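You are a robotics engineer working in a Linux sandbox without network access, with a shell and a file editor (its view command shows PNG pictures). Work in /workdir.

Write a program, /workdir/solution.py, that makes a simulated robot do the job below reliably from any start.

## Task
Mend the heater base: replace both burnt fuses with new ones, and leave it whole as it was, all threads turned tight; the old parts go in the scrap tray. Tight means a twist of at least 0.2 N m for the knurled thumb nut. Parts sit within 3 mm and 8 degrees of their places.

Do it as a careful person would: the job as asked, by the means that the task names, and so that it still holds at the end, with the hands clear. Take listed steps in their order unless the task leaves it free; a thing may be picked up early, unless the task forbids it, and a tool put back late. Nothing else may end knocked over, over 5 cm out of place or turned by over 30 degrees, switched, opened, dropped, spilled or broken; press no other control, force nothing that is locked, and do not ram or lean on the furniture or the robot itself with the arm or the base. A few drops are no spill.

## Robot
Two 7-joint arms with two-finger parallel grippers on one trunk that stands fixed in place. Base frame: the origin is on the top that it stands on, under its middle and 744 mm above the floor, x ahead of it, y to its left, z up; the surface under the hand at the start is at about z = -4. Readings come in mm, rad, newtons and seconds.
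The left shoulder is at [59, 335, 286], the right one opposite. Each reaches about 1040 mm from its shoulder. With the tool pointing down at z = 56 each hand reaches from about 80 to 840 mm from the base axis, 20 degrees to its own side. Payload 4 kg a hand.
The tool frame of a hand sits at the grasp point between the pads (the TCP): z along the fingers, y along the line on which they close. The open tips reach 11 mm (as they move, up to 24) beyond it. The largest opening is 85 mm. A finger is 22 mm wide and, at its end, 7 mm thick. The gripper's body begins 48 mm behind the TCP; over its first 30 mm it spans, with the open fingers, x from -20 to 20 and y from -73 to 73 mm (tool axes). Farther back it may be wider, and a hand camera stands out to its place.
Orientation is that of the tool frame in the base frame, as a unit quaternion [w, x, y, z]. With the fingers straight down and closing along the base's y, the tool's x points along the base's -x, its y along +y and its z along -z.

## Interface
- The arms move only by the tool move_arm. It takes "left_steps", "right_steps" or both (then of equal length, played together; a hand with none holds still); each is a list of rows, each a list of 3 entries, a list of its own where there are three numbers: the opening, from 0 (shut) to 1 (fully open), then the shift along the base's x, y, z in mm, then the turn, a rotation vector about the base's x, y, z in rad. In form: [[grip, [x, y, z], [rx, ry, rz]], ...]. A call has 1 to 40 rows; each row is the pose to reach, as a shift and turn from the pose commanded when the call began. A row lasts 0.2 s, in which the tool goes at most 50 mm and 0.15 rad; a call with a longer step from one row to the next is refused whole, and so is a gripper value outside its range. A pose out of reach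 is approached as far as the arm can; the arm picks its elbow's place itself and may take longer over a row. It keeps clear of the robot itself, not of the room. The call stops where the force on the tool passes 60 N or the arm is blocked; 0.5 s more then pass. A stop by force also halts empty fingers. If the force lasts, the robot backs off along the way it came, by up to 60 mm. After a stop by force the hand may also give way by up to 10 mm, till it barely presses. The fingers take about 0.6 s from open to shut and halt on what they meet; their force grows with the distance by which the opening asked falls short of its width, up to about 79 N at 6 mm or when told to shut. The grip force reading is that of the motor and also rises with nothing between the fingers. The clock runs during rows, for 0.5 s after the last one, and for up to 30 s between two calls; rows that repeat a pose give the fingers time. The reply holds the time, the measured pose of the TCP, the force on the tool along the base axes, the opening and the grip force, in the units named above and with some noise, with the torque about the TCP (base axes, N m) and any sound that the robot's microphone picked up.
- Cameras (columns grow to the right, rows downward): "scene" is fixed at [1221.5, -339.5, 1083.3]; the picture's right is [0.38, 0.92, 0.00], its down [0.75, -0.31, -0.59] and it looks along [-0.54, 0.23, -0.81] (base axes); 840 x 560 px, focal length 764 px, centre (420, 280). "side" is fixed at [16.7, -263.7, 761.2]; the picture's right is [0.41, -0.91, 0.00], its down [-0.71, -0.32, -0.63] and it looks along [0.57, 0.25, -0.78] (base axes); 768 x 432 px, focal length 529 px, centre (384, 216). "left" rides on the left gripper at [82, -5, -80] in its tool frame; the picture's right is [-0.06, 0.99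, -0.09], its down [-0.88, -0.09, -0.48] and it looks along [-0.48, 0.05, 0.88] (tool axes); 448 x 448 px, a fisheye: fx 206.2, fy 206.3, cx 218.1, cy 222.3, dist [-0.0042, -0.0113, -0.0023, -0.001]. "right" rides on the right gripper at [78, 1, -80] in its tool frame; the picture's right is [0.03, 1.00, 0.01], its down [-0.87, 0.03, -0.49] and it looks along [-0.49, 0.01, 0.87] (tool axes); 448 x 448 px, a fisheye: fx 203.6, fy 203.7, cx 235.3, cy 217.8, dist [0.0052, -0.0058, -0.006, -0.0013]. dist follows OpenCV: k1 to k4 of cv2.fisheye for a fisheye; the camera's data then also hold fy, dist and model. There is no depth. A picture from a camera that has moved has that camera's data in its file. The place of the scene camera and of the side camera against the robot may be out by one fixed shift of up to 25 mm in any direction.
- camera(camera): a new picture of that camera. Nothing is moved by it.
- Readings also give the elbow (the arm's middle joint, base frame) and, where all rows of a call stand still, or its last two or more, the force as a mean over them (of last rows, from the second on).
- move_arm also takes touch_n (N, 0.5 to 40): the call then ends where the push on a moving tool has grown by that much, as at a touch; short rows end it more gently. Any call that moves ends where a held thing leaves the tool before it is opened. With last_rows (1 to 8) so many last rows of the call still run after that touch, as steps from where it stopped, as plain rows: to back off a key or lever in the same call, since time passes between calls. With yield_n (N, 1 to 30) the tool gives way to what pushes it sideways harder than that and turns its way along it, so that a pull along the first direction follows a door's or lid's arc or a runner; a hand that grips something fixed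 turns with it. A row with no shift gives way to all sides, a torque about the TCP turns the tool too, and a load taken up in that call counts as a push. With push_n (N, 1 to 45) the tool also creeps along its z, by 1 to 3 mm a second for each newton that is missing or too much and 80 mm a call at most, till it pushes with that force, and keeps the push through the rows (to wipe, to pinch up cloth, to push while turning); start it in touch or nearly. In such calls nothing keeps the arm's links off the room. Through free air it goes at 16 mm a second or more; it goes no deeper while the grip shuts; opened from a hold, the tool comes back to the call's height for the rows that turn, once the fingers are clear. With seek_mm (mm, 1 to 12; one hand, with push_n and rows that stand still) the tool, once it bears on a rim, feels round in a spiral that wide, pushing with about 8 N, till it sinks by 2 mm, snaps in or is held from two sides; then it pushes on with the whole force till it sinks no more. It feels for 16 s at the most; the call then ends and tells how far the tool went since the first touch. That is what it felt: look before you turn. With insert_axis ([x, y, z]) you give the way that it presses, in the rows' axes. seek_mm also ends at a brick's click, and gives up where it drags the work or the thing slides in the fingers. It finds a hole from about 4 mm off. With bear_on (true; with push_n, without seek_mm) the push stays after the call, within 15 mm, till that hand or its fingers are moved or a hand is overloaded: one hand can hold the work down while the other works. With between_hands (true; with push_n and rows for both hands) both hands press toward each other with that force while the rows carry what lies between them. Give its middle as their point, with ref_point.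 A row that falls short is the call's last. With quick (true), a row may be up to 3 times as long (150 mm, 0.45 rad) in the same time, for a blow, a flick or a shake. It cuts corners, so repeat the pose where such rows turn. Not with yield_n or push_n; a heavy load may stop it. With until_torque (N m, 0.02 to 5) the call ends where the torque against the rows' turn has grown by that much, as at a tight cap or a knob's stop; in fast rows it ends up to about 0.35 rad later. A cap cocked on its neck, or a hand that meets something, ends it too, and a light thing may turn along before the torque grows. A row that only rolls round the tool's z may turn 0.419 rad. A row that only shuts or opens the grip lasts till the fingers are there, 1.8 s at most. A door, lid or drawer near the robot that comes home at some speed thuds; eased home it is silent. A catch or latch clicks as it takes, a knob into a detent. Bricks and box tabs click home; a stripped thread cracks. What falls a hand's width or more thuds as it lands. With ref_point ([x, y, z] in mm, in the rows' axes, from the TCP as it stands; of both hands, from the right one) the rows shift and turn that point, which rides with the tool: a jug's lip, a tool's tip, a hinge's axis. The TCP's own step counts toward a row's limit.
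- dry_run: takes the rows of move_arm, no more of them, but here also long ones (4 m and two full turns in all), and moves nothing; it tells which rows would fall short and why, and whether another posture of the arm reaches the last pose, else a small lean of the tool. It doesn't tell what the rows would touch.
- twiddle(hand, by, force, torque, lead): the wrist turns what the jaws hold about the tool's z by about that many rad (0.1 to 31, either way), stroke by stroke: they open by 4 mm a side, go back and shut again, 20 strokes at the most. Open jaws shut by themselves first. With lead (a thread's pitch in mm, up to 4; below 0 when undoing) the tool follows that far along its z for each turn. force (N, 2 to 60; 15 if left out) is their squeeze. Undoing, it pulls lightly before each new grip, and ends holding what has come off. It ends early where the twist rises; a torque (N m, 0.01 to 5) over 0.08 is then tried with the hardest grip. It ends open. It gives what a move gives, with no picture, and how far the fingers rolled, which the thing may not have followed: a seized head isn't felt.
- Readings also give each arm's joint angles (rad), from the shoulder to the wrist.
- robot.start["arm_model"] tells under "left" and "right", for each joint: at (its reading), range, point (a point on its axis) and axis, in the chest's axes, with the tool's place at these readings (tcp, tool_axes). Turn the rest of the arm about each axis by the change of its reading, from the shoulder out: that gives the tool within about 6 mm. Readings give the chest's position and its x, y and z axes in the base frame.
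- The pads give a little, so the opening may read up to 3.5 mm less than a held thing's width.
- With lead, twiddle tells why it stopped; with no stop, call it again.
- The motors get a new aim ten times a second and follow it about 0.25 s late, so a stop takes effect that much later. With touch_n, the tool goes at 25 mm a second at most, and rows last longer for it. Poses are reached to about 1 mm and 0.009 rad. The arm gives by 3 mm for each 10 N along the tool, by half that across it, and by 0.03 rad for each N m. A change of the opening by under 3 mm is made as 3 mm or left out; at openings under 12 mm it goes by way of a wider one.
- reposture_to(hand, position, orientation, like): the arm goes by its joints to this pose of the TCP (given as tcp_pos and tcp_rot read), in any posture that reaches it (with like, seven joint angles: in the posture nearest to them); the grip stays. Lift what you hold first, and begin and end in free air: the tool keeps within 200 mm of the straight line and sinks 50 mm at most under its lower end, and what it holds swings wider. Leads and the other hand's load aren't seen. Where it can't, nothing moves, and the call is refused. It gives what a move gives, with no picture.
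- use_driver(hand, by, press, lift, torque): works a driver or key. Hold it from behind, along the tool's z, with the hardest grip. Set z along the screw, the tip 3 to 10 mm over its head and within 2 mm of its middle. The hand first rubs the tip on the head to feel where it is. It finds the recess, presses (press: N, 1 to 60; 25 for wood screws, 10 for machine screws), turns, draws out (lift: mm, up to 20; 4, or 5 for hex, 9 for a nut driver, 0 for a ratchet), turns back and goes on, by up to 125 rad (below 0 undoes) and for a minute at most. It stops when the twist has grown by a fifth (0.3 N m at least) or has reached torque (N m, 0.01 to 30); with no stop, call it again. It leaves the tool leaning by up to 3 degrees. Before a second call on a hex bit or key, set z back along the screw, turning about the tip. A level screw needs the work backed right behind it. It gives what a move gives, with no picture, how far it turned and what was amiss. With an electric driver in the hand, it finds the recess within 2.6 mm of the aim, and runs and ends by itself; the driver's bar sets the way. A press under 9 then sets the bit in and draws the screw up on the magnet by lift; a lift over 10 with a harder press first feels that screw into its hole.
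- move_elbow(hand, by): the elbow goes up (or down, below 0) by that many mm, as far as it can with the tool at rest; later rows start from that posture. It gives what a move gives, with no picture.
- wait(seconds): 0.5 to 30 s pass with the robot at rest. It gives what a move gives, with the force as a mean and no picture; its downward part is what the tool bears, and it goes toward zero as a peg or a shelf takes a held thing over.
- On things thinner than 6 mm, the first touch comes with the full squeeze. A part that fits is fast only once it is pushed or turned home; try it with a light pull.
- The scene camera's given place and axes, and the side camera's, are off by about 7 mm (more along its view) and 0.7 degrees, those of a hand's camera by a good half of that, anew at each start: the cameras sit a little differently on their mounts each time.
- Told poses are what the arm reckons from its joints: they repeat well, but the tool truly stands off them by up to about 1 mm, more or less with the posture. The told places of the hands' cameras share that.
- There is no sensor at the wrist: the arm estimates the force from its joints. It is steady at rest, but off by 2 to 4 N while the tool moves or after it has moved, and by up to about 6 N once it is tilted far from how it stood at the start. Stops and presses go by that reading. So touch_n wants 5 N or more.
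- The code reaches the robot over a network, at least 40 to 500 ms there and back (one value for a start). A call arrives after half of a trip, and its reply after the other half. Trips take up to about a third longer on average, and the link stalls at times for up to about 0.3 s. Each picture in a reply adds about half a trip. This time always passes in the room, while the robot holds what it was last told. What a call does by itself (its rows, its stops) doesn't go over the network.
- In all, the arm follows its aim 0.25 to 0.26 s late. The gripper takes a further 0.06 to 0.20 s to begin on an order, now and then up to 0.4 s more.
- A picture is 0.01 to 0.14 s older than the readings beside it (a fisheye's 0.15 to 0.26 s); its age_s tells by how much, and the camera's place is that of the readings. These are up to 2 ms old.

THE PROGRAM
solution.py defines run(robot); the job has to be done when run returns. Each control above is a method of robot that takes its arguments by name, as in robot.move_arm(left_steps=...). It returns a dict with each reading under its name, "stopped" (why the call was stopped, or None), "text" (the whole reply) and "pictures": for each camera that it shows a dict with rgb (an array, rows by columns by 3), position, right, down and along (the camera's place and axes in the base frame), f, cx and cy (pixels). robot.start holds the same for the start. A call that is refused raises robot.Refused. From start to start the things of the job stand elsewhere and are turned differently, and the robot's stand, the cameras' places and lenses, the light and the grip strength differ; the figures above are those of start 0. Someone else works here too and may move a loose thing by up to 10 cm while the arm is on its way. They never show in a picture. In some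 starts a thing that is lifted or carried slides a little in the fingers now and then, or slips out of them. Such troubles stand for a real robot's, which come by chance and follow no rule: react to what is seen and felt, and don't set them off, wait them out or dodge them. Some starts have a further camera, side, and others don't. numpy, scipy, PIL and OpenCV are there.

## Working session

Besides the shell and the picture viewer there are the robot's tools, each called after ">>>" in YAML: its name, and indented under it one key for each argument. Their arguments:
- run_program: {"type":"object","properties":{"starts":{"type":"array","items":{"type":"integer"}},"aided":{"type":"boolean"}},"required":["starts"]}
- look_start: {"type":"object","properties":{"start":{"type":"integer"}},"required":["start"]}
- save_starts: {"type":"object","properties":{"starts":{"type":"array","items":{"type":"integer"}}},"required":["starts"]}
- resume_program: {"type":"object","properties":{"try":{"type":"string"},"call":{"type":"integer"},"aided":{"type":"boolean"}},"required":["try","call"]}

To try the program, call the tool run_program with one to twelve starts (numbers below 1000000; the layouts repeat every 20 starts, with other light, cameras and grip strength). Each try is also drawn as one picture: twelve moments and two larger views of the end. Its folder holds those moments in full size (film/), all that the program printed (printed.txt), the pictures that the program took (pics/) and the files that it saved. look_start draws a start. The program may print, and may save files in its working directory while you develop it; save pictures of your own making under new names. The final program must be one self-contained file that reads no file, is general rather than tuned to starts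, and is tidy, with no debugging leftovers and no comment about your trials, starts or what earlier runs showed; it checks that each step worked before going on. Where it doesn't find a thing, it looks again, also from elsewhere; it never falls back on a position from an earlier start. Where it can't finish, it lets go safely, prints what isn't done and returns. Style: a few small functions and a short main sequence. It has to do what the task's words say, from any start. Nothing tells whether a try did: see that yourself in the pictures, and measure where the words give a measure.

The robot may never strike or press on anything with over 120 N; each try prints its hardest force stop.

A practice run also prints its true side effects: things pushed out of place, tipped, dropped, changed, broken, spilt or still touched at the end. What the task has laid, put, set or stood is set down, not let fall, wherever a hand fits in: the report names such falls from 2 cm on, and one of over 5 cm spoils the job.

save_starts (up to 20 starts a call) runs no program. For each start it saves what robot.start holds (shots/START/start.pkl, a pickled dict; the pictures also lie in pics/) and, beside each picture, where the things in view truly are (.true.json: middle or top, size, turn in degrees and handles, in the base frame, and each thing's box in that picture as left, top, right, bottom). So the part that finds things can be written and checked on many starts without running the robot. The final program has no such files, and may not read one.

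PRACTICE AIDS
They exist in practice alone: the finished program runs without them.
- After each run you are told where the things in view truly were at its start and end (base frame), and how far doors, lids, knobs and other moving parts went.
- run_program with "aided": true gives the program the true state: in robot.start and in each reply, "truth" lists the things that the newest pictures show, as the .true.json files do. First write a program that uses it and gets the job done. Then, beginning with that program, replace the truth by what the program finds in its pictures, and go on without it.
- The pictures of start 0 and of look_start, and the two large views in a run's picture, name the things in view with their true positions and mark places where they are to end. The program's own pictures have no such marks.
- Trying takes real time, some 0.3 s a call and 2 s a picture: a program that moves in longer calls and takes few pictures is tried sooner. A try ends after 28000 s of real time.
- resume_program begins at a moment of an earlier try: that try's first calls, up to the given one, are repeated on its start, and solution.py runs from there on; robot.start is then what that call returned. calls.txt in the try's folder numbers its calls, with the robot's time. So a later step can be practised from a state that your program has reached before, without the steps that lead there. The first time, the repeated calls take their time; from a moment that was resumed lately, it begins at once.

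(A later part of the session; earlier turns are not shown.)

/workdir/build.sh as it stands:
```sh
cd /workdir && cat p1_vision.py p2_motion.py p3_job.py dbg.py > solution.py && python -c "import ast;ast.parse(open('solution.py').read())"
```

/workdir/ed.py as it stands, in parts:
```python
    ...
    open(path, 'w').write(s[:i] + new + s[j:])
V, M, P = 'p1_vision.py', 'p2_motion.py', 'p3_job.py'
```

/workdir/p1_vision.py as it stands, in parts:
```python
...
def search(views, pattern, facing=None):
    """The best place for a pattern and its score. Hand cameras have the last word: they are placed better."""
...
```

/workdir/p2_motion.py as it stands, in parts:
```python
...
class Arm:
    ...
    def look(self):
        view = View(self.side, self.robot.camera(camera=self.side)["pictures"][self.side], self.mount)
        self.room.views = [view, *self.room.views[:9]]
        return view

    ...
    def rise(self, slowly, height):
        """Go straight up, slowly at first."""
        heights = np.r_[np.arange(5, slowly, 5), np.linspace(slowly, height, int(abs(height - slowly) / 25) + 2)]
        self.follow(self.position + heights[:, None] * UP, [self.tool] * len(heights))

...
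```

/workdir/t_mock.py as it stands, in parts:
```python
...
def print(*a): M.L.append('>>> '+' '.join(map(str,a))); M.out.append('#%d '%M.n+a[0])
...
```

```bash
cd /workdir && cat p2_motion.py
```

```text
# ---------------------------------------------------------------- the arms

FULL_OPENING = 85.0
FINGER_TIP = 23.8
CLEAR_HEIGHT = 350.0
HOVER = 55.0
TOUCH = 7.0
JOINT_LOW = np.array([-2.8, -2.0, -2.8, 0.3, -2.8, -1.95, -2.75])
JOINT_HIGH = np.array([2.8, 2.0, 2.8, 2.45, 2.8, 1.95, 2.75])
# Balls round the half-shut hand, its cameras and the wrist: x, y, z in the tool frame, and radius.
HAND_BALLS = np.array(
    [[x, y, z, 4] for x in (-8, 8) for y in (-22, 22) for z in (20, 2)]
    + [[0, y * k, z, r] for k in (-1, 1) for y, z, r in ((30, -25, 18), (45, -62, 26))]
    + [[0, 0, -100, 50], [84, 0, -86, 28], [-50, 0, -110, 28], [55, -25, -150, 34], [55, 25, -150, 34],
       [0, 0, -170, 50], [0, 0, -240, 55]], float)
# Boxes round the heater's tub, its middle and the blocks of its fixture.
HEATER_BOXES = [((-146, -81), (76, 81, 42)), ((-35, -45), (35, 45, 74)),
                ((-97, -96), (27, 96, 26)), ((-161, -27), (91, 27, 26))]


def downward(yaw, pitch=0.0):
    """Tool axes (columns) with the fingers down and the camera looking towards yaw."""
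    return turn(yaw * UP) @ np.diag([-1.0, 1, -1]) @ turn([0, pitch, 0])


def heading(tool):
    return np.arctan2(-tool[0, 1], tool[1, 1])


def fingertip(opening):
    """How far the fingertips, which move on an arc, reach beyond the TCP."""
    return np.sqrt(57 ** 2 - (min(opening, FULL_OPENING) / 2 - 6) ** 2) - 32.8


def box_distance(points, low, high):
    beyond = np.maximum(low - points, points - high)
    return np.linalg.norm(np.maximum(beyond, 0), axis=-1) + np.minimum(beyond.max(-1), 0)


class Room:
    """What is known of the bench, and how near an arm comes to it."""

    def __init__(self, robot, parts):
        self.robot, self.parts = robot, parts
        self.arms = [Arm(robot, side, self) for side in HANDS]
        self.heater = self.leaflet = self.tray = self.fitter = None
        self.views = []

    def other(self, arm):
        return self.arms[arm is self.arms[0]]

    def on_bench(self, place):
        return replace(place, foot=np.r_[place.foot[:2], self.heater.foot[2]], scale=self.heater.scale)

    def seat(self, part):
        return self.heater.at(part.seat)

    def in_tray(self, place):
        return bool(place) and (abs(self.tray.local(place.foot)[:2]) < [44, 58]).all()

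    def fixed_views(self):
        return [View(name, self.robot.camera(camera=name)["pictures"][name])
                for name in self.robot.start["pictures"] if name not in HANDS]

    def tall_distance(self, points):
        """From points to the nearest tall thing, less a margin for how well its place is known."""
        x, y, z = np.moveaxis(points, -1, 0)
        board, in_heater = self.leaflet.local(points), self.heater.local(points)
        face = (LEAFLET_LEAN * board[..., 2] - board[..., 1]) / np.hypot(1, LEAFLET_LEAN)
        stand = box_distance(board, [-LEAFLET_HALF, 0, -99], [LEAFLET_HALF, LEAFLET_DEPTH, LEAFLET_HEIGHT])
        back_edge = max(LEAFLET_DEPTH + 25, *(self.leaflet.local(arm.shoulder)[1] + 70 for arm in self.arms))
        return np.min([np.maximum(face, stand) - np.clip(z / 2, 0, 15),
                       np.maximum(back_edge - board[..., 1], 450 - z),
                       *(box_distance(in_heater, [*low, -99], high) for low, high in HEATER_BOXES),
                       np.hypot(x, y) - np.where(z < 160, 70, 45),
                       *(np.maximum(np.hypot(x - arm.shoulder[0], y - arm.shoulder[1]) - 60, z - 340)
                         for arm in self.arms)], 0)

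    def tray_distance(self, points):
        return abs(box_distance(self.tray.local(points)[..., :2], [-52, -66], [52, 66]))

    def distance(self, points):
        return np.min([self.tall_distance(points), np.maximum(self.tray_distance(points) - 8, points[..., 2] - 33),
                       box_distance(self.heater.local(points), [-161, -96, -99], [91, 96, 14])], 0)

    def relief(self, points):
        """How high that stands which is under the points: seated parts, the heater, its fixture or the tray."""
        local = self.heater.local(points)[..., :2]
        x, y = local[..., 0], abs(local[..., 1])
        tub = box_distance(local, [-110, -45], [39, 45]) - 35
        tube = abs(np.where(x > -17, np.hypot(x, y) - 49, y - np.maximum(51 + 0.31 * x, 28))) < 7
        posts = (np.hypot(abs(x + 36) - 88, y - 56) < 7) | (np.hypot(x + 122, y - 28) < 11)
        bracket, plate = (abs(x) < 14) & (y < 40), (abs(x + 35) < 126) & (y < 96)
        stud, thermostat = np.hypot(x, y) < 5, np.hypot(x - 29, y) < 8
        blocks = (tub < 15) & ((abs(x + 35) < 61) | (y < 26))
        seated = [((abs(local - part.seat[:2]) < part.size[:2] / 2 + 1).all(-1), part.seat[2] + part.size[2])
                  for part in self.parts if part.seated]
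        levels = [(stud, 66), *seated, ((abs(tub + 2) < 3) | posts, 40), (bracket, 38), (tube & (tub < 0), 32),
                  (thermostat, 30), (tub < 0, 16), (blocks | (self.tray_distance(points) < 5), 24), (plate, 12)]
        return self.heater.foot[2] + self.heater.scale * np.select(*zip(*levels))

    def clearance(self, arm, joints, other_joints=()):
        """For each posture of the arm, how far it keeps from the bench, its things and the other arm's postures."""
        centres, radii = arm.balls(joints)
        distance = np.minimum(self.distance(centres), centres[..., 2] - self.heater.foot[2])
        for posture in other_joints:
            others, other_radii = self.other(arm).balls(posture[None])
            apart = np.linalg.norm(centres[:, :, None] - others[0], axis=-1) - other_radii
            distance = np.minimum(distance, apart.min(-1) - 15)
        return (distance - radii).min(-1)


class Arm:
    """One arm with its hand and camera."""

    def __init__(self, robot, side, room):
        self.robot, self.side, self.room, self.reply = robot, side, room, robot.start
        self.model = {key: np.array(value, float) for key, value in robot.start["arm_model"][side].items()}
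        self.chest = np.array(robot.start["chest position"])
        self.shoulder = self.chest + self.model["point"][1]
        self.opening, self.load, self.mount = FULL_OPENING, None, np.zeros(6)

    def reading(self, name):
        return np.array(self.reply[f"{self.side}_{name}"], float)

    position = property(lambda self: self.reading("tcp_pos"))
    tool = property(lambda self: Rotation.from_quat(np.roll(self.reading("tcp_rot"), -1)).as_matrix())
    joints = property(lambda self: self.reading("joint angles"))
    width = property(lambda self: float(self.reading("grip_width")))
    squeezing = property(lambda self: self.width > max(self.opening + 1.2, 7) and self.reading("finger_force") > 2)

    def call(self, control, **arguments):
        """Work a control; tell whether it ended at the touch or torque that was asked for."""
        try:
            self.reply = getattr(self.robot, control)(**arguments)
        except self.robot.Refused as refusal:
            raise NoWay(f"{control} was refused: {refusal}") from None
        stopped = self.reply["stopped"]
        if self.load and not self.holds():
            self.load.lose(self.room.on_bench(Place(self.position)))
            self.load = None
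            raise Trouble("it slipped out of the fingers")
        if stopped and "asked" not in stopped:
            raise Trouble(stopped)
        return bool(stopped)

    def holds(self):
        """Whether something is between the fingers. A slack reading counts only if a second one agrees."""
        if not self.squeezing:
            self.reply = self.robot.wait(seconds=0.5)
        return self.squeezing

    def look(self):
        view = View(self.side, self.robot.camera(camera=self.side)["pictures"][self.side], self.mount)
        self.room.views = [view, *self.room.views[:9]]
        return view

    def chain(self, joints):
        """Joint points, joint axes, TCP and tool axes for rows of joint angles."""
        frame, shift = np.tile(np.eye(3), (len(joints), 1, 1)), np.tile(self.chest, (len(joints), 1))
        points, axes = [], []
        for k in range(7):
            points.append(frame @ self.model["point"][k] + shift)
            axes.append(frame @ self.model["axis"][k])
            step = turn(axes[k] * (joints[:, k:k + 1] - self.model["at"][k]))
            frame, shift = step @ frame, points[k] + np.einsum("nij,nj->ni", step, shift - points[k])
        return (np.stack(points, 1), np.stack(axes, 1), frame @ self.model["tcp"] + shift,
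                frame @ self.model["tool_axes"].T)

    def balls(self, joints):
        points, _, tcp, tool = self.chain(joints)
        shoulder, elbow, wrist = points[:, 1:2], points[:, 3:4], points[:, 5:6]
        links = [shoulder + (elbow - shoulder) * np.c_[[0.5, 0.67, 0.84]],
                 elbow + (wrist - elbow) * np.c_[np.linspace(0, 1, 5)]]
        hand = tcp[:, None] + HAND_BALLS[:, :3] @ tool.transpose(0, 2, 1)
        return np.concatenate([hand, *links], 1), np.r_[HAND_BALLS[:, 3], [55] * 8]

    def solve(self, positions, tools, seed=None):
        """Elbow-up joint angles (or with the seed's elbow) for poses, and which poses are in easy reach."""
        positions = np.atleast_2d(positions)
        joints = np.tile([0, 0.7, 0, 1.4, 0, 1.04, 0] if seed is None else seed, (len(positions), 1))
        if seed is None:
            joints[:, 0] = self.bearing(positions) * np.sign(self.model["axis"][0, 2])
        for _ in range(30):
            points, axes, tcp, tool = self.chain(joints)
            error = np.c_[(positions - tcp) / 400, Rotation.from_matrix(tools @ tool.transpose(0, 2, 1)).as_rotvec()]
            slopes = np.concatenate([np.cross(axes, tcp[:, None] - points) / 400, axes], 2)
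            slopes[:, 2] = 0
            step = np.linalg.solve(slopes @ slopes.transpose(0, 2, 1) + 1e-3 * np.eye(7), slopes @ error[..., None])
            joints += np.clip(step[..., 0], -0.4, 0.4)
            joints[:, 3] = np.maximum(joints[:, 3], 0.1)
        joints = wrapped(joints)
        return joints, (abs(error).max(1) < 1e-3) & ((joints > JOINT_LOW) & (joints < JOINT_HIGH)).all(1)

    def bearing(self, positions):
        away = positions - self.shoulder
        return np.arctan2(away[..., 1], away[..., 0])

    def ring(self, bearings, radii, heights):
        """Positions round the shoulder."""
        bearing, radius, height = grid(bearings, radii, heights).T
        return np.c_[self.shoulder[:2] + radius[:, None] * np.c_[np.cos(bearing), np.sin(bearing)], height]

    def easy_tools(self, positions):
        """Downward tool axes at positions with the wrist in the middle of its range."""
        return turn(self.bearing(positions)[..., None] * UP) @ downward(np.pi)

    def elbow_room(self, positions):
        return self.room.clearance(self, self.solve(positions, self.easy_tools(positions))[0])

    def ways(self, ends, other):
        """Lists of postures to pass between two ends: none, the ends lifted, a detour, or both."""
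        tcps, tools = self.chain(ends)[2:]
        lifts = [self.solve(np.maximum(tcps, [-np.inf, -np.inf, height]), tools) for height in (130, 180, 260)]
        lifts = [joints for joints, reached in lifts if reached.all()]
        yield from [[], *lifts]
        spots = self.ring(np.linspace(-1.6, 1.6, 17), [280, 380, 480, 580, 660], [150, 250, CLEAR_HEIGHT])
        detours, reachable = self.solve(spots, self.easy_tools(spots))
        detours[:, 6] = ends[:, 6].mean()
        detours = detours[reachable & (self.room.clearance(self, detours, other) > 15), None]
        detours = detours[np.argsort(np.linalg.norm(detours - ends, axis=2).sum(1))]
        yield from detours
        yield from ([first, *detour, last] for first, last in lifts[-1:] for detour in detours)

    def route(self, goal):
        """Postures that lead to the goal: the first way that is well clear, else the one that is clearest."""
        ends, other = np.array([self.joints, goal]), [self.room.other(self).joints]
        at_start, at_goal = self.room.clearance(self, ends, other)
        best, most = None, 0
        for between in self.ways(ends, other):
            corners = [ends[0], *between, ends[1]]
            least = self.room.clearance(self, np.linspace(corners[:-1], corners[1:], 30).reshape(-1, 7), other).min()
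            if least >= min(15, at_start - 4, max(at_goal, -10) - 4):
                return corners
            if least > most:
                best, most = corners, least
        return best

    def travel(self, position, tool):
        """Go through free air to a pose."""
        goals, reachable = self.solve(position, tool)
        corners, hops = reachable[0] and self.route(goals[0]), []
        if not corners:
            raise NoWay("the arm finds no clear way")
        for start, end in zip(corners, corners[1:]):
            points, _, tcps, _ = self.chain(np.array([start, end]))
            length = max(np.linalg.norm(last - first) for first, last in (tcps, points[:, 5]))
            hops.extend(np.linspace(start, end, int(length / 180) + 2)[1:])
        _, _, tcps, tools = self.chain(np.array(hops))
        tcps[-1], tools[-1] = position, tool
        for hop in zip(tcps, tools, hops):
            self.reposture(*hop)

    def follow(self, positions, tools, **options):
        """Move through poses. With touch_n or until_torque, tell whether that ended the move."""
        for first in range(0, len(positions), 20):
            poses = list(zip(positions, tools))[first:first + 20]
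            rows = [[self.opening / FULL_OPENING, (position - self.position).tolist(),
                     Rotation.from_matrix(tool @ self.tool.T).as_rotvec().tolist()] for position, tool in poses]
            if self.call("move_arm", **{f"{self.side}_steps": rows}, **options):
                return True
            if np.linalg.norm(self.position - poses[-1][0]) > 12:
                raise Trouble("the arm fell short of a pose")
        return False

    def shift(self, position, tool=None, step=25.0, **options):
        """Go in a straight line."""
        swing = Rotation.from_matrix((self.tool if tool is None else tool) @ self.tool.T)
        count = int(max(np.linalg.norm(position - self.position) / step, swing.magnitude() / 0.13)) + 1
        share = np.arange(1, count + 1)[:, None] / count
        return self.follow(self.position + share * (position - self.position),
                           turn(share * swing.as_rotvec()) @ self.tool, **options)

    def screw(self, angle, **options):
        """Turn about the vertical, rising or sinking a little more than a thread does."""
        return self.shift(self.position + 0.3 * angle * UP, turn(angle * UP) @ self.tool, **options)

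    def grip(self, opening):
        if abs(opening - self.opening) > 0.5:
            self.opening = min(float(opening), FULL_OPENING)
            self.follow([self.position] * 2, [self.tool] * 2)

    def reposture(self, position, tool, joints):
        self.call("reposture_to", hand=self.side, position=position.tolist(), like=joints.tolist(),
                  orientation=np.roll(Rotation.from_matrix(tool).as_quat(), 1).tolist())

    def straighten(self):
        """Bring the elbow up and the hand above everything on the bench."""
        position, tool, joints = self.position, self.tool, self.joints
        rise = max(CLEAR_HEIGHT - position[2], 0) * UP
        seed = joints.copy()
        for share in (1 / 3, 2 / 3, 1):
            seed[2] = (1 - share) * joints[2]
            seed = self.solve(position + share * rise, tool, seed)[0][0]
            goal = np.r_[seed[:6], (1 - 0.25 * share) * joints[6]]
            self.reposture(position + share * rise, downward(heading(self.chain(goal[None])[3][0])), goal)

    def give_way(self, postures):
        """If the other arm's postures come near, fold this one up and swing it outwards as far as it is free to."""
        spots = self.ring(np.sign(self.shoulder[1]) * np.linspace(1.1, -1.1, 23), [260, 400], CLEAR_HEIGHT)
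        offset = heading(self.tool) - self.bearing(self.position)
        offset = np.pi + np.clip(wrapped(offset - np.pi), -2, 2)
        tools = np.array([downward(bearing + offset) for bearing in self.bearing(spots)])
        goals, reachable = self.solve(spots, tools)
        reachable &= np.minimum.accumulate(self.elbow_room(spots).reshape(-1, 2)[::-1])[::-1].ravel() > 0
        now, *parked = np.minimum(self.room.clearance(self, np.vstack([self.joints, goals]), postures), 40)
        for k in np.argsort(np.negative(parked), kind="stable"):
            if parked[k] > now + 10 and reachable[k] and self.route(goals[k]):
                return self.travel(spots[k], tools[k])

    def approach(self, position, tool):
        """Travel to a pose once the other arm has made room."""
        self.room.other(self).give_way(np.linspace(self.joints, self.solve(position, tool)[0][0], 8))
        self.travel(position, tool)

    def lower(self, position, tool, lead_in, beyond=0.0):
        """Go down to a pose in stages, each of which corrects the last; tell whether a touch ended that."""
        return any(self.shift(position + height * UP, tool, step, touch_n=TOUCH)
                   for height, step in ((lead_in + 14, 5), (lead_in + 4, 5), (-beyond, 2.5)))

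    def rise(self, slowly, height):
        """Go straight up, slowly at first."""
        heights = np.r_[np.arange(5, slowly, 5), np.linspace(slowly, height, int(abs(height - slowly) / 25) + 2)]
        self.follow(self.position + heights[:, None] * UP, [self.tool] * len(heights))

    def release(self):
        self.load = None
        self.grip(self.width + 11)
        self.rise(10, HOVER)

    def look_round(self, position):
        """Three views of what lies under the position, with the camera on a different side each time."""
        easy = self.easy_tools(position)
        for swing in np.copysign(2.0, wrapped(heading(self.tool) - heading(easy))) * np.array([1, 0, -1]):
            self.approach(position, turn(swing * UP) @ easy)
            yield self.look()
```

```bash
cd /workdir && sed -n 1,330p p3_job.py
```

```text
# ---------------------------------------------------------------- finding the small parts

PITCHES = (0.0, 0.2, -0.2, 0.35, -0.35, 0.5, 0.65)
ANY_YAW = np.arange(12) * np.pi / 6
MORE_THAN_WIRES = {"brass": 0.22, "blue": 0.36, "burnt": 0.47}


@dataclass(eq=False)
class Part:
    """A small part. It is gripped across its x, with the fingertips at tips over its foot."""
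    name: str
    stuff: str
    outline: np.ndarray
    tips: float
    lead_in: float           # how far it slides into its seat
    seat: tuple
    seated: bool = True
    round: bool = False
    place: Place = None      # where it lies loose
    astray: bool = False     # it may lie anywhere in the heater
    fallen: bool = False     # it may have turned over
    toppled: bool = False    # it has turned over
    upended: bool = False    # it was felt to lie upside down
    berth: tuple = ()        # the arm that is to roll it over, and the place for that
    missed: tuple = ()       # yaws at which the fingers missed it
    hold: np.ndarray = None  # while it is held: its foot in the tool frame
    twist: float = 0.0       # and its yaw against the tool's

    size = property(lambda self: self.outline.max(0) * [2, 2, 1])

    def grip_point(self, place):
        return place.points(self.tips * UP) + FINGER_TIP * UP

    def fit(self, view, place, reaches):
        return align(view, [(self.outline, self.stuff)], place, reaches)

    def lose(self, place=None):
        self.place, self.astray, self.fallen = place, True, True
        self.seated = self.toppled = self.upended = False


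def fuses(name, stuff, seated):
    return [Part(name, stuff, grid([-9, 9], [-12, 12], [0, 18]), 8.5, 6, (0, y, 32), seated) for y in (-24, 24)]


def across(yaw):
    """The yaws at which the fingers close along the x of a thing with that yaw."""
    return np.r_[yaw - np.pi / 2, yaw + np.pi / 2]


def best_tool(room, arms, point, yaws, pitches=(0.0,), least=-np.inf, drawback=lambda tool: 0):
    """The arm (rather the first) and tool axes that reach point(tool) most easily with that clearance, or None."""
    tools = np.array([downward(yaw, pitch) for pitch in pitches for yaw in yaws])
    drawbacks = 10 * abs(tools[:, 2, 0]) + [drawback(tool) for tool in tools]
    points, choices = np.array([point(tool) for tool in tools]), []
    for arm in arms:
        (low, low_reached), (high, high_reached) = (arm.solve(points + rise * UP, tools) for rise in (0, HOVER))
        below, above = room.clearance(arm, low), room.clearance(arm, high)
        cost = (drawbacks + 0.3 * np.linalg.norm(high - arm.joints, axis=1) + 0.1 * high[:, 6] ** 2
                - 0.5 * np.minimum(above, 12) - 0.5 * np.clip(below, -10, 5) + 5 * (arm is not arms[0]))
        fit = low_reached & high_reached & (below > least) & (above > -10)
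        choices += [(cost[k], arm, tools[k]) for k in np.flatnonzero(fit)]
    return min(choices, key=lambda choice: choice[0])[1:] if choices else None


def namesakes(room, part):
    """The other parts of the same colour whose places are known, with those places."""
    return [(other, room.seat(other) if other.seated else other.place) for other in room.parts
            if other is not part and other.stuff == part.stuff and (other.seated or other.place)]


def sightings(room, view, part):
    """Places on the bench or in the tray where the view shows something like the part, the likeliest first."""
    width, length, height = part.size * room.heater.scale
    found = [(round(around, 1), room.on_bench(patch)) for patch, area, around
             in patches(view, part.stuff, room.heater.foot[2] + height / 2, room.tall_distance)
             if around > 0.2 and 0.6 * height * length < area < (width + 1.6 * height) * (length + 0.4 * height)
             and all(patch.distance(place) > 15 for _, place in namesakes(room, part))]
    return [place for _, place in sorted(found, key=lambda sighting: -sighting[0])]


def groove_up(view, place):
    """Whether the top of a new fuse shows its capsule, as a middle line that isn't blue."""
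    lines = view.shows("blue", place.points(grid(np.arange(-7, 8), [-3, -1, 1, 3], 16))).reshape(15, 4).mean(1)
    log("groove", round(lines[5:10].min() / lines.max(), 2))
    return lines[5:10].min() < 0.5 * lines.max()


def examine(view, part, seen):
    """The exact place of a part that is seen from right above. Notes whether it has visibly toppled."""
    fits = [part.fit(view, replace(seen, yaw=seen.yaw + yaw), [6, 4, 3, 3]) for yaw in ANY_YAW[:6]]
    place, share = max(fits, key=lambda fit: fit[1])
    log("close", part.name, place, round(share, 2), truth(part.name, place), "patch", truth(part.name, seen))
    misshapen = part.stuff == "brass" and part.fallen and share < 0.55
    part.toppled = part.upended or misshapen or part.stuff == "blue" and not groove_up(view, place)
    return seen if part.toppled else place


def close_look(room, part, guess):
    """The place of the part, if it lies near the guess. Where it doesn't show, look from another side."""
    def stance(tool):
        return guess.foot + 65 * UP - 40 * tool[:, 0] * [1, 1, 0]

    yaws = ANY_YAW
    for _ in range(3):
        choice = best_tool(room, room.arms, stance, yaws, PITCHES, 0)
        if not choice:
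            break
        arm, tool = choice
        arm.approach(stance(tool) + HOVER * UP, tool)
        view = arm.look()
        seen = min(sightings(room, view, part), key=guess.distance, default=None)
        if not seen or guess.distance(seen) > 150:
            yaws = heading(tool) + ANY_YAW[3:10]
        elif guess.distance(seen) < 30:
            return examine(view, part, seen)
        else:
            guess = seen
    return None


def looks(room):
    """Views of the bench: the latest ones, those of the fixed cameras, then new ones from all over."""
    yield from room.views[:4]
    yield from room.fixed_views()
    for arm in room.arms:
        spots = arm.ring(np.linspace(-1.0, 1.0, 4), [320, 560], 300)
        for spot in spots[arm.elbow_room(spots) > 12]:
            with suppress(Trouble):
                arm.approach(spot, arm.easy_tools(spot))
            yield arm.look()
        yield from room.fixed_views()


def rummage(room, part, least):
    """The place of the part if it has fallen into the heater: there views from all sides show its colour."""
    cells = room.heater.points(grid(np.linspace(-142, 72, 86), np.linspace(-77, 77, 62), np.linspace(5, 80, 30)))
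    views = room.fitter.look_round(room.heater.points([-35, 0, 200]))
    solid = np.min([view.shows(part.stuff, cells) for view in views], 0)
    for other, place in namesakes(room, part):
        solid *= (abs(place.local(cells)) > other.size / 2 + 2)[:, :2].any(1)
    density = ndimage.uniform_filter(solid.reshape(86, 62, 30), 7).ravel()
    log("rummage", density.max())
    if density.max() < least:
        return None
    near = np.linalg.norm(cells - cells[density.argmax()], axis=1) < part.size[1]
    near &= density > 0.4 * density.max()
    lump = cloud_place(cells[near & (solid > 0.3 * solid[near].max())])
    place = replace(lump, scale=room.heater.scale).at(-part.size[2] / 2 * UP)
    log("rummage", part.name, place, room.heater.local(place.foot), truth(part.name, place))
    part.astray = True
    return place


def feel(arm, tool, point, opening=0.0):
    """Press the fingertips down at the point; tell how far above it they meet something."""
    target = point + FINGER_TIP * UP
    arm.grip(opening)
    arm.approach(target + 45 * UP, tool)
    arm.lower(target, tool, 4, beyond=6)
    excess = arm.position[2] - target[2]
    log("feel", round(excess, 1))
    arm.rise(5, HOVER)
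    return excess


def feel_top(arm, tool, part, place):
    """By how much the part's top, felt clear of stud and collar, is too high."""
    top = place.points([0, max(part.size[1] / 2 - 18, 0), part.size[2]])
    return feel(arm, tool, top, 21 * place.scale if part.round else 0)


def on_bar(room, nut):
    """The place of the nut if it is felt on the clamp bar or on the stud: no camera shows brass on brass."""
    seat = replace(room.seat(nut), cloud=nut.outline - nut.outline.mean(0))
    tool = hover_over_seat(room, lambda tool: nut.grip_point(seat), across(seat.yaw))
    for probe, middle in (27, 24), (-27, -24), (19, 0):
        if feel(room.fitter, tool, seat.points([0, probe, 0])) > 8:
            return seat.at([0, middle, 0])
    return None


def findings(room, part):
    """Seek a loose part, giving a place or None for each try: where it was last, then wherever its like shows."""
    if part.astray:
        yield rummage(room, part, MORE_THAN_WIRES[part.stuff]) or part.round and on_bar(room, part)
    part.astray, tried = False, []
    guesses = (guess for view in looks(room) for guess in sightings(room, view, part)[:2])
    for guess in chain([part.place] if part.place else [], guesses):
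        if all(guess.distance(other) > 30 for other in tried):
            tried.append(guess)
            with suppress(NoWay):
                yield close_look(room, part, guess)
    yield rummage(room, part, MORE_THAN_WIRES[part.stuff] / 2.5)


def locate(room, part):
    """Find a loose part. If no camera shows it, it may be back in its seat, so that is tried next."""
    seat, place = room.seat(part), next(filter(None, findings(room, part)), None)
    part.seated = not place or (place.distance(seat) < 5 and place.foot[2] < seat.foot[2] + 10 and not part.missed)
    part.place = None if part.seated else place
    if part.seated:
        raise Trouble("it is back in its seat" if place else "it is not found")


# ---------------------------------------------------------------- taking and setting down

ROLL_PITCHES = (0.9, -0.5)


def free_spots(room, arms, near):
    """Bare pieces of bench at which all these arms work at ease, those near the given point first."""
    spots = FIELD + room.heater.foot[2] * UP
    bare = np.any([ndimage.minimum_filter(view.shows("bench", spots), 11) > 0.3
                   for view in room.views + room.fixed_views()], 0)
    bare &= (spots[..., 0] > 60) & (np.linalg.norm(spots - room.heater.foot, axis=2) < 480)
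    spots = spots[::3, ::3][bare[::3, ::3]]
    if not len(spots):
        raise Trouble("there is no room on the bench")
    lying = [np.linalg.norm(spots - part.place.foot, axis=1) - 40 for part in room.parts if part.place]
    strain = np.maximum(48 - np.min([room.distance(spots + 30 * UP), *lying], 0), 0)
    for arm in arms:
        reach = np.linalg.norm((spots - arm.shoulder)[:, :2], axis=1)
        strain += np.maximum(abs(reach - 480) - 190, 0) + np.maximum(25 - arm.elbow_room(spots + 80 * UP), 0)
    return spots[np.argsort(np.linalg.norm(spots - near, axis=1) + 20 * strain)[:150]]


def set_down(arm, place, tool, go=Arm.approach):
    part, point = arm.load, place.foot - tool @ arm.load.hold
    go(arm, point + HOVER * UP, tool)
    if not arm.lower(point, tool, 2, beyond=25) or arm.position[2] > point[2] + 8 + part.size[1] / 2:
        raise Trouble("it did not come to rest")
    part.place = place
    arm.release()


def can_roll(arm, spot, yaw):
    """Whether the arm has room to roll a part over at that spot and heading."""
    tools = np.array([downward(yaw, pitch) for pitch in np.linspace(*ROLL_PITCHES, 5)] * 2)
    joints, reached = arm.solve(spot + np.repeat([[30], [30 + HOVER]], 5, 0) * UP, tools)
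    return reached.all() and np.ptp(joints, axis=0).max() < 2.2 and arm.room.clearance(arm, joints).min() > 3


def roller(room):
    """The arm that has more room to roll parts over; the fitter if it has enough."""
    def berths(arm):
        spots = free_spots(room, [arm], room.heater.foot)[::5]
        return min(sum(can_roll(arm, spot, yaw) for spot, yaw in product(spots, ANY_YAW)), 8)

    return max(room.arms, key=berths)


def set_aside(room, part, user=None):
    """Set the held part on the bench for the user (else the fitter); in a berth if the user is to roll it over."""
    arm = next(arm for arm in room.arms if arm.load)
    berthed = part.toppled and arm is user
    for spot in free_spots(room, {arm, user or room.fitter}, (arm.position + room.heater.foot) / 2):
        yaws = [yaw for yaw in heading(arm.tool) + ANY_YAW if not berthed or can_roll(arm, spot, yaw + part.twist)]
        choice = yaws and best_tool(room, [arm], lambda tool: spot + 12 * UP - tool @ part.hold, yaws,
                                    [np.arcsin(arm.tool[2, 0])], 0)
        if choice:
            place = room.on_bench(Place(spot, heading(choice[1]) + part.twist))
            part.berth = (arm, place) if berthed else ()
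            with suppress(NoWay):
                return set_down(arm, place, choice[1])
    raise Trouble("there is no place to set it down")


def comes_off(room):
    """Lift the gripped part a little, and see whether the heater stays behind. If not, go back."""
    arm = room.fitter
    arm.shift(arm.position + 7 * UP, step=2.5)
    view = arm.look()
    stayed, lifted = (align(view, HEATER_BODY, room.heater.at(height * UP), [3, 3])[1] for height in (0, 7))
    log("lift test", round(stayed, 2), round(lifted, 2))
    if stayed <= 1.2 * lifted:
        arm.shift(arm.position - 7 * UP, step=2.5)
    return stayed > 1.2 * lifted


def grasp(arm, tool, part, place, point, width, play=2.5):
    """From over the point, go down, grip the part where it has that width (give or take the play), and lift it."""
    arm.grip(max(width + 12, 1.25 * width))
    if arm.lower(point, tool, part.size[2] - part.tips):
        arm.shift(arm.position + (fingertip(width - 3) - fingertip(arm.opening) + 0.5) * UP)
    arm.grip(max(width - play - 2, 0))
    if not arm.holds() or abs(arm.width - width) > play or part.astray and not comes_off(arm.room):
        part.missed += (heading(tool),)
        if part.seated:
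            part.lose()
        arm.release()
        raise Trouble("the fingers missed it")
    part.seated, part.astray, part.missed, part.place = False, False, (), None
    part.hold = (place.foot - arm.position) @ arm.tool * [1, 0, 1]
    part.twist = 0.0 if arm.width > (part.size[1] - 3) * place.scale else np.pi / 2
    arm.load = part
    arm.rise(part.lead_in + 4, HOVER)


def grasp_squarely(arm, tool, part, place):
    grasp(arm, tool, part, place, part.grip_point(place), part.size[0] * place.scale)
    part.fallen = False


def bite(room, part, tool):
    """How poorly the tool grips a part that lies anyhow, with the best point for the TCP and the width there.

    The fingertips stay above whatever else is between them, and should have nothing under them.
    """
    frame = Place(part.place.foot, heading(tool))
    x, y, z = (part.place.cloud @ turn(frame.yaw * UP)).T
    width = max(np.ptp(y) - 3, part.size[0])
    jaws = grid(np.linspace(-13, 13, 14), np.linspace(-1, 1, 41) * (width / 2 + 26), 0)
    outward = abs(jaws[:, 1]) - width / 2 - 6
    tried = sum(4 * np.exp(-5 * wrapped(frame.yaw - yaw, np.pi) ** 2) for yaw in part.missed)
    bites = []
    for shift in (np.ptp(x) / 4 + 6) * np.linspace(-1, 1, 9):
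        middle = frame.at([shift, (y.min() + y.max()) / 2, np.average(z, weights=np.exp(-abs(x - shift) / 4))])
        heights = np.maximum(room.relief(middle.points(jaws)) - middle.foot[2], 0)
        between = heights[(outward < 0) & (abs(jaws[:, 0]) < 10)].max()
        under = np.maximum(heights - 2 * np.maximum(outward - 8, 0), 0)
        tips = middle.foot + np.r_[9 * part.round * tool[:2, 2], between + 1.5 + 11 * abs(tool[2, 0])]
        bites.append((between + 3 * np.mean(under ** 2) ** 0.5 + abs(shift) / 4 + width / 3 + tried,
                      tips - fingertip(width - 3) * tool[:, 2], width))
    return min(bites, key=lambda bite: bite[0])


def fetch(room, part):
```

```bash
cd /workdir && sed -n 331,640p p3_job.py; cat dbg.py
```

```text
    """Bring a part that lies badly to the arm that needs it next. Out of the heater, only the fitter takes it."""
    user = roller(room) if part.toppled else room.fitter
    arms, least = ([room.fitter], -60) if part.astray else ([user, room.other(user)], -14)
    choice = best_tool(room, arms, lambda tool: bite(room, part, tool)[1], part.place.yaw + np.arange(24) * np.pi / 12,
                       PITCHES, least, lambda tool: bite(room, part, tool)[0])
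    if not choice:
        raise Trouble("it can't be gripped where it lies")
    arm, tool = choice
    _, point, width = bite(room, part, tool)
    log("fetch", arm.side, point, "cost %.1f yaw %.0f pitch %.2f width %.0f" % (_, np.degrees(heading(tool) - room.heater.yaw), np.arcsin(tool[2, 0]), width), room.heater.local(point + 23 * tool[:, 2]))
    arm.approach(point + HOVER * UP, tool)
    grasp(arm, tool, part, part.place, point, width, 20)
    set_aside(room, part, user)


def roll_over(room, part):
    """Roll a part in its berth on to its next face. Held by its sides, it then lies crosswise to the berth."""
    (arm, berth), part.berth, part.upended = part.berth, (), False
    tool, rolled = (downward(berth.yaw, pitch) for pitch in ROLL_PITCHES)
    _, point, width = bite(room, part, tool)
    log("roll", arm.side, point, width)
    arm.approach(point + HOVER * UP, downward(berth.yaw))
    arm.shift(point + HOVER * UP, tool)
    grasp(arm, tool, part, part.place, point, width, 20)
    set_down(arm, berth, rolled, Arm.shift)
    part.berth = () if part.twist else (arm, berth)
    arm.shift(berth.foot + (30 + HOVER) * UP, downward(berth.yaw))


def pick_up(arm, tool, part):
    """Go over a part that lies well, look once more, and lift it."""
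    arm.grip(40)
    arm.approach(part.grip_point(part.place) + HOVER * UP, tool)
    place, share = part.fit(arm.look(), part.place, [8, 5, 3, 3])
    log("again", part.name, place, round(share, 2), truth(part.name, place))
    if share < 0.5:
        part.missed += (heading(tool),)
        raise Trouble("it is not seen where it lay")
    grasp_squarely(arm, tool if part.round else turn((place.yaw - part.place.yaw) * UP) @ tool, part, place)


def take(room, part):
    """Get a loose part into the fitter's hand, held as it goes into its seat."""
    for _ in range(10):
        locate(room, part)
        if not (part.astray or part.toppled or part.missed):
            yaws = ANY_YAW if part.round else across(part.place.yaw)
            choice = best_tool(room, [room.fitter], lambda tool: part.grip_point(part.place), yaws, least=0)
            with suppress(NoWay):
                if choice and part.fallen and part.stuff == "brass":
                    part.toppled = part.upended = abs(feel_top(*choice, part, part.place)) > 3.5
                if choice and not part.toppled:
                    return pick_up(*choice, part)
        berthed = part.berth and part.berth[1].distance(part.place) < 25
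        (roll_over if part.toppled and berthed else fetch)(room, part)
    raise Trouble("it does not come to lie well")


def tray_shift(room):
    """Find the tray afresh, and tell how far it has moved."""
    before, (found, score) = room.tray, search([room.fitter.look()], TRAY)
    log("tray", found, score, truth("tray", found))
    if score > 0.3:
        room.tray = Place(room.on_bench(found).foot, before.yaw + wrapped(found.yaw - before.yaw, np.pi), found.scale)
    return before.distance(found)


def scrap(room, part):
    """Set the held part into its half of the tray."""
    arm, half, shift = room.fitter, [0, np.sign(part.seat[1]) * 25, 3.5], np.inf
    for _ in range(5):
        choice = best_tool(room, [arm], lambda tool: room.tray.points(half) - tool @ part.hold, ANY_YAW, PITCHES, -5)
        if not choice:
            raise Trouble("the tray is out of reach")
        if shift < 10:
            break
        arm.approach(room.tray.points(half) - choice[1] @ part.hold + HOVER * UP, choice[1])
        shift = tray_shift(room)
    set_down(arm, room.tray.at(half), choice[1])
    tray_shift(room)
    if not room.in_tray(part.place):
        raise Trouble("it is not in the tray")


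# ---------------------------------------------------------------- the seats

def hover_over_seat(room, point, yaws):
    """Bring the fitter's hand over point(tool), measure the heater's place from there, and give the tool axes."""
    arm, before = room.fitter, room.heater
    choice = best_tool(room, [arm], point, yaws)
    if not choice:
        raise Trouble("the heater is out of reach")
    arm.approach(point(choice[1]) + HOVER * UP, choice[1])
    place, share = align(arm.look(), HEATER_BODY, before, [5, 3, 3])
    log("heater", before.local(place.foot)[:2], round(share, 2))
    if share < 0.2:
        raise Trouble("the heater is not seen in its place")
    room.heater = place
    return turn((place.yaw - before.yaw) * UP) @ choice[1]


def unseat(room, part):
    if part.round:
        return unscrew(room, part)
    room.fitter.grip(40)
    tool = hover_over_seat(room, lambda tool: part.grip_point(room.seat(part)), across(room.heater.yaw))
    grasp_squarely(room.fitter, tool, part, room.seat(part))


def offer(room, part, yaws, allowance):
    """Lower the held part and push it till it rests on its seat, or at most by the allowance over it."""
    def point(tool):
        return room.seat(part).foot - tool @ part.hold

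    arm, tool = room.fitter, hover_over_seat(room, point, yaws)
    arm.lower(point(tool), tool, part.lead_in, beyond=2)
    log("fit", part.name, (arm.position - point(tool)) @ turn(room.heater.yaw * UP))
    rests = arm.shift(arm.position - 24 * UP, step=2, touch_n=1.7 * TOUCH)
    log("fit", part.name, (arm.position - point(tool)) @ turn(room.heater.yaw * UP))
    if not rests or arm.position[2] > point(tool)[2] + allowance:
        raise Trouble("it did not go into its seat")
    part.seated, arm.load = True, None
    return tool


def insert(room, part):
    """Set the held part into its seat, and feel on its top that it is home."""
    tool = offer(room, part, across(room.heater.yaw), 4)
    room.fitter.release()
    if abs(feel_top(room.fitter, tool, part, room.seat(part))) > 2:
        part.lose()
        raise Trouble("it does not sit right")


# ---------------------------------------------------------------- the thumb nut

NUT_OPENING = 40


def stroke(room, nut, way, **options):
    """Grip the nut anew and turn it by two rad, to undo it (way 1) or to do it up (-1); tell whether it resisted."""
    arm = room.fitter
    arm.grip(NUT_OPENING)
    arm.screw(wrapped(heading(arm.easy_tools(arm.position)) - heading(arm.tool)) - way)
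    arm.grip(0)
    if arm.width < 15:
        nut.lose()
        arm.release()
        raise Trouble("it is not on its stud")
    return arm.screw(2 * way, **options)


def unscrew(room, nut):
    def point(tool):
        return nut.grip_point(room.seat(nut)) + 3 * UP

    arm = room.fitter
    arm.grip(NUT_OPENING)
    tool = hover_over_seat(room, point, [heading(arm.easy_tools(room.heater.foot))])
    if arm.lower(point(tool), tool, nut.lead_in):
        raise Trouble("the fingers met it")
    for count in range(1, 49):
        at_end = stroke(room, nut, 1, until_torque=0.5 if count > 3 else 3)
        if (at_end or nut.fallen or count >= 24 and count % 6 == 0) and comes_off(room):
            nut.seated, nut.astray, nut.hold, arm.load = False, False, FINGER_TIP * UP, nut
            return arm.rise(nut.lead_in, 45)
    raise Trouble("it does not come off")


def tighten(arm):
    """Turn the nut on in small steps till the twist that it holds at rest is well over what is asked.

    The first three steps are made with open fingers, to learn what the wrist reads by itself.
    """
    twists = []
    for step in range(24):
        arm.grip(0 if step >= 3 else NUT_OPENING)
        arm.screw(-0.05)
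        twists.append(arm.reading("moment")[2])
        if step >= 5 and np.mean(twists[-3:]) - np.mean(twists[:3]) > 0.38:
            break
    log("twists", np.array(twists))
    return np.mean(sorted(twists[3:])[-3:]) - np.mean(twists[:3]) > 0.28


def screw_on(room, nut):
    """Set the nut on its stud, turn it tight, and feel on its top that it has gone all the way down."""
    arm = room.fitter
    tool = offer(room, nut, [heading(arm.easy_tools(room.heater.foot))], 10.5)
    arm.screw(-1)
    arm.grip(NUT_OPENING)
    arm.shift(np.r_[arm.position[:2], nut.grip_point(room.seat(nut))[2] + 2])
    tight = any(stroke(room, nut, -1, until_torque=0.5) and tighten(arm) for _ in range(30)) or tighten(arm)
    arm.release()
    if abs(feel_top(arm, tool, nut, room.seat(nut))) > 2.5:
        raise Trouble("it is not down on the clamp bar")
    if not tight:
        print("not sure: the fingers slip on the thumb nut before it is felt to be tight")


# ---------------------------------------------------------------- the job

def survey(room):
    """Find the large things; each further look is taken with the hands turned another way."""
    views = [View(name, picture) for name, picture in room.robot.start["pictures"].items()]
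    for _ in range(4):
        for arm in room.arms:
            arm.straighten()
            views.append(arm.look())
        (room.heater, heater_score), (room.tray, tray_score) = search(views, HEATER), search(views, TRAY)
        room.leaflet, leaflet_score = search(views, LEAFLET, facing=room.heater.foot)
        log(room.heater, room.tray, room.leaflet)
        if min(heater_score, tray_score, leaflet_score) > 0.5:
            return
        views += room.fixed_views()
    raise Trouble("the heater, the scrap tray or the leaflet is not found")


def choose_fitter(room):
    """Put the arm first that works at the heater and the tray with more ease: it does the fitting."""
    def strain(arm):
        to_heater, to_tray = (np.linalg.norm((thing.foot - arm.shoulder)[:2]) for thing in (room.heater, room.tray))
        cramped = max(50 - arm.elbow_room(room.heater.foot + 150 * UP)[0], 0)
        return (to_heater - 490) ** 2 + 0.2 * (to_tray - 490) ** 2 + 10 * cramped ** 2

    room.arms = sorted(room.arms, key=strain)
    room.fitter = room.arms[0]


def measure(room):
    """Feel the bench's height, and calibrate the fitter's camera on the heater."""
    arm = room.fitter
    views = [view for height in (230, 125) for view in arm.look_round(room.heater.foot + height * UP)]
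    room.leaflet = refine(views[:3], LEAFLET, room.leaflet)[0]
    spot = free_spots(room, [arm], room.heater.foot)[0] + FINGER_TIP * UP
    arm.grip(25)
    arm.approach(spot + (HOVER + 20) * UP, arm.easy_tools(spot))
    if not arm.lower(spot, arm.tool, 20, beyond=35):
        raise Trouble("the bench was not felt")
    room.heater.foot[2] = room.tray.foot[2] = arm.position[2] - FINGER_TIP
    arm.shift(arm.position + (HOVER + 20) * UP)
    room.heater, arm.mount = calibrate(views, refine(views[:3], HEATER, room.heater)[0])
    for view in views:
        view.mount = arm.mount
    log(room.heater, arm.mount, room.leaflet, truth("clamp", room.heater))


def free_hands(room):
    """Let go of what is fixed, come up, and set down what is carried."""
    for arm in room.arms:
        if arm.squeezing and not arm.load:
            arm.release()
        if arm.position[2] < 115 and room.clearance(arm, arm.joints[None])[0] < 15:
            arm.rise(25, HOVER)
        if arm.load:
            set_aside(room, arm.load)


def move(room, part, put):
    """Take a part and put it. After any trouble, begin again from where the part is then."""
    for _ in range(15):
        try:
            free_hands(room)
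            if put is scrap and part.missed and room.in_tray(part.place):
                return None
            (unseat if part.seated else take)(room, part)
            return put(room, part)
        except Trouble as trouble:
            print(f"{part.name}: {trouble}")
    raise Trouble(f"the {part.name} could not be moved")


def run(robot):
    nut = Part("thumb nut", "brass", np.r_[circle(12.8, 12), circle(12.8, 15)], 3, 15, (0, 0, 53), round=True)
    bar = Part("clamp bar", "brass", grid([-12.4, 12.4], [-37.7, 37.7], [9, 12]), 2.5, 24, (0, 0, 41))
    burnt, new = fuses("burnt fuse", "burnt", True), fuses("new fuse", "blue", False)
    room = Room(robot, [nut, bar, *burnt, *new])
    steps = [(nut, set_aside), (bar, set_aside), *((fuse, scrap) for fuse in burnt),
             *((fuse, insert) for fuse in new), (bar, insert), (nut, screw_on)]
    try:
        survey(room)
        choose_fitter(room)
        measure(room)
        while steps:
            move(room, *steps[0])
            del steps[0]
        room.fitter.rise(5, 60)
        room.fitter.look()
    except Trouble as trouble:
        print(f"stopped, as {trouble}; not done:", ", ".join(f"{put.__name__} {part.name}" for part, put in steps))
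        with suppress(Trouble):
            free_hands(room)


# ---- DEBUG
import builtins
DROP, DROPS, SEED = 0.5, 1, 2
_LOG = open('log.txt', 'w')
def log(*a): builtins.print(*a, file=_LOG, flush=True)
def print(*a): log('>>>', *a); builtins.print('#%d' % SPY.n, *a)
class Spy:
    def __init__(s, robot): s.r = robot; s.start = robot.start; s.Refused = robot.Refused; s.n = 0; s.truth = robot.start.get('truth'); s.rng = np.random.default_rng(SEED + int(robot.start['pictures']['scene']['rgb'][::9, ::9].sum())); s.drops = []
    def drop(s, arm, kw):
        d = np.array(kw['position']) - arm.position; L = np.linalg.norm(d) + 1e-6; n = max(1, int(s.rng.uniform(0, min(L, 60)) / 15))
        rows = [[(arm.opening if k <= n else arm.width + 14) / 85, (d / L * min(15 * k, L)).tolist(), [0, 0, 0]] for k in range(1, n + 4)]
        rows += [[arm.opening / 85, rows[-1][1], [0, 0, 0]]] * 3
        log('DROP', arm.load.name, arm.position + rows[n + 1][1])
        return s.r.move_arm(**{arm.side + '_steps': rows})
    def __getattr__(s, name):
        def call(**kw):
            import sys
            s.n += 1
            f = sys._getframe(1); who = []
            while f and f.f_code.co_name not in ('run', '_run'): who.append(f.f_code.co_name); f = f.f_back
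            arm = sys._getframe(1).f_locals.get('self')
            try:
                if 'truth' in s.start and name == 'reposture_to' and getattr(arm, 'load', None) and s.rng.random() < DROP and s.drops.count(arm.load) < DROPS and 'fetch' not in who and 'roll_over' not in who:
                    s.drops.append(arm.load); r = s.drop(arm, kw)
                else: r = getattr(s.r, name)(**kw)
            except s.Refused as e:
                log('#%d %s REFUSED %s' % (s.n, name, e)); raise
            if name == 'camera':
                s.truth = r.get('truth'); log('#%d pic %s %s' % (s.n, kw['camera'], '<'.join(who[:4]))); return r
            k = kw.get('hand') or ('left' if 'left_steps' in kw else 'right')
            extra = [l for l in r['text'].split('\n') if not l.startswith(('left_', 'right_', 'chest', 't:')) and 'joints allow' not in l]
            extra = ' | '.join(extra).replace('the force on the tool changed by as much as was asked; the commanded pose now lies on the row\'s line, as far along as the tool got', 'TOUCH')
            log('#%d %s %s t%.0f' % (s.n, k[0], '<'.join(who[:4]), r['t']), r[k + '_tcp_pos'], 'F', r[k + '_ft_force'], 'Mz', r[k + '_moment'][2], 'w', r[k + '_grip_width'], r[k + '_finger_force'], 'q3,7', r[k + '_joint angles'][2::4], extra)
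            return r
        return call
_run = run
def run(robot):
    global SPY
    SPY = Spy(robot)
    try: _run(SPY)
    except Exception as e:
        import traceback; log(traceback.format_exc()); print('CRASH', repr(e))
np.set_printoptions(suppress=True, precision=2, linewidth=200)
Place.__repr__ = lambda s: '<%s %.1f %.3f>' % (s.foot, np.degrees(s.yaw), s.scale)
def truth(name, place):
    T = [t for t in (SPY.truth or []) if name in t['name'] and 'centre' in t]
    if not T: return ''
    t = min(T, key=lambda t: np.linalg.norm((t['centre'] - place.foot)[:2]))
    return 'ERR %s %.0f tilt %s' % ((place.foot - t['centre'])[:2], np.degrees(wrapped(place.yaw - np.radians(t['yaw']), np.pi)), t.get('tilt'))
def save(room):
    log('STATE', repr(dict(heater=(room.heater.foot.tolist(), float(room.heater.yaw), float(room.heater.scale)), side=room.fitter.side, mount=room.fitter.mount.tolist())))
```

```bash
cd /workdir && cat > mkfinal.py <<'EOF'
import re, ast
src = ''.join(open(p).read() for p in ('p1_vision.py', 'p2_motion.py', 'p3_job.py'))
src = ''.join(l for l in src.splitlines(True) if not re.match(r'\s*log\(', l))
old = "        room.fitter.rise(5, 60)\n        room.fitter.look()\n"
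assert src.count(old) == 1
src = src.replace(old, "        room.fitter.rise(5, 60)\n")
assert not re.search(r'(?<!np\.)\blog\(|truth', src)
tree = ast.parse(src)
for f in ast.walk(tree):
    if isinstance(f, ast.FunctionDef):
        st = {n.id for n in ast.walk(f) if isinstance(n, ast.Name) and isinstance(n.ctx, ast.Store)} | {a.arg for a in f.args.args}
        ld = {n.id for n in ast.walk(f) if isinstance(n, ast.Name) and isinstance(n.ctx, ast.Load)}
        if st - ld - {'_', 'self'}: print('unused in', f.name, st - ld - {'_', 'self'})
names = [n.name for n in ast.walk(tree) if isinstance(n, (ast.FunctionDef, ast.ClassDef))] + [t.id for n in tree.body if isinstance(n, ast.Assign) for x in n.targets for t in ast.walk(x) if isinstance(t, ast.Name)]
for n in names:
    if len(re.findall(r'\b%s\b' % n, src)) < 2: print('unused', n)
print('long', [i + 1 for i, l in enumerate(src.splitlines()) if len(l) > 120], 'lines', src.count('\n'))
open('solution.py', 'w').write(src)
EOF
python3 mkfinal.py; head -30 t_mock.py
```

```text
unused in point {'tool'}
unused run
long [] lines 1295
"""kinematic mock: python t_mock.py layout[:seed] ...   (seed>0 jiggles things)"""
import sys,os
os.environ['OMP_NUM_THREADS']=os.environ['OPENBLAS_NUM_THREADS']='1'
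src=open('t_map.py').read(); exec(src[:src.index("if __name__=='__main__':\n  tiles")])
cv2.setNumThreads(1)
class Mock:
    class Refused(Exception): pass
    def __init__(s,i,seed):
        s.room,T=mock(i); s.start=start(i+20*(seed%2)); s.rng=np.random.default_rng(seed*100+i); s.seed=seed; s.n=0; s.L=[]
        s.q={a.side:np.array(s.start[a.side+'_joint angles']) for a in s.room.arms}; s.open={'left':85,'right':85}; s.held={'left':None,'right':None}
        H=s.room.heater
        s.things=[['thumb nut',H.at([0,0,53])],['clamp bar',H.at([0,0,41])],['burnt fuse',H.at([0,24,32])],['burnt fuse',H.at([0,-24,32])]]+[['new fuse',Place(np.r_[t['centre'][:2],-4.],np.radians(t['yaw']),H.scale)] for t in T if 'new' in t['name']]
        if seed>1:
            t=s.things[4+seed%2]
            for _ in range(50):
                a=s.rng.uniform(0,6.3); p=t[1].foot+s.rng.uniform(40,100)*np.array([np.cos(a),np.sin(a),0])
                if s.room.distance(p[None])[0]>18 and np.linalg.norm(p-s.things[5-seed%2][1].foot)>40: t[1]=Place(p,s.rng.uniform(0,6.3),H.scale); break
        s.worst=99; s.length=0; s.over=0
    def arm(s,side): return s.room.arms[side=='right']
    def pose(s,side): _,_,p,R=s.arm(side).chain(s.q[side][None]); return p[0],Rotation.from_matrix(R[0]).as_matrix()
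    def reply(s,stopped=None):
        s.n+=1; r=dict(stopped=stopped,text='')
        for k in s.q:
            p,R=s.pose(k); r.update({k+'_tcp_pos':p,k+'_tcp_rot':np.roll(Rotation.from_matrix(R).as_quat(),1),k+'_joint angles':s.q[k],k+'_grip_width':s.held[k][3] if s.held[k] else s.open[k],k+'_finger_force':30*bool(s.held[k]),k+'_moment':[0,0,1.0*bool(s.held[k])]})
            if s.held[k]:
                t,rel,dy,_=s.held[k]; t[1]=Place(p+R@rel,heading(R)+dy,t[1].scale)
        return r
    def check(s,side,path):
        o='left' if side=='right' else 'right'; c=s.room.clearance(s.arm(side),path,[s.q[o]]).min()
        if c<s.worst: s.worst=c; s.worst_at=s.n
```

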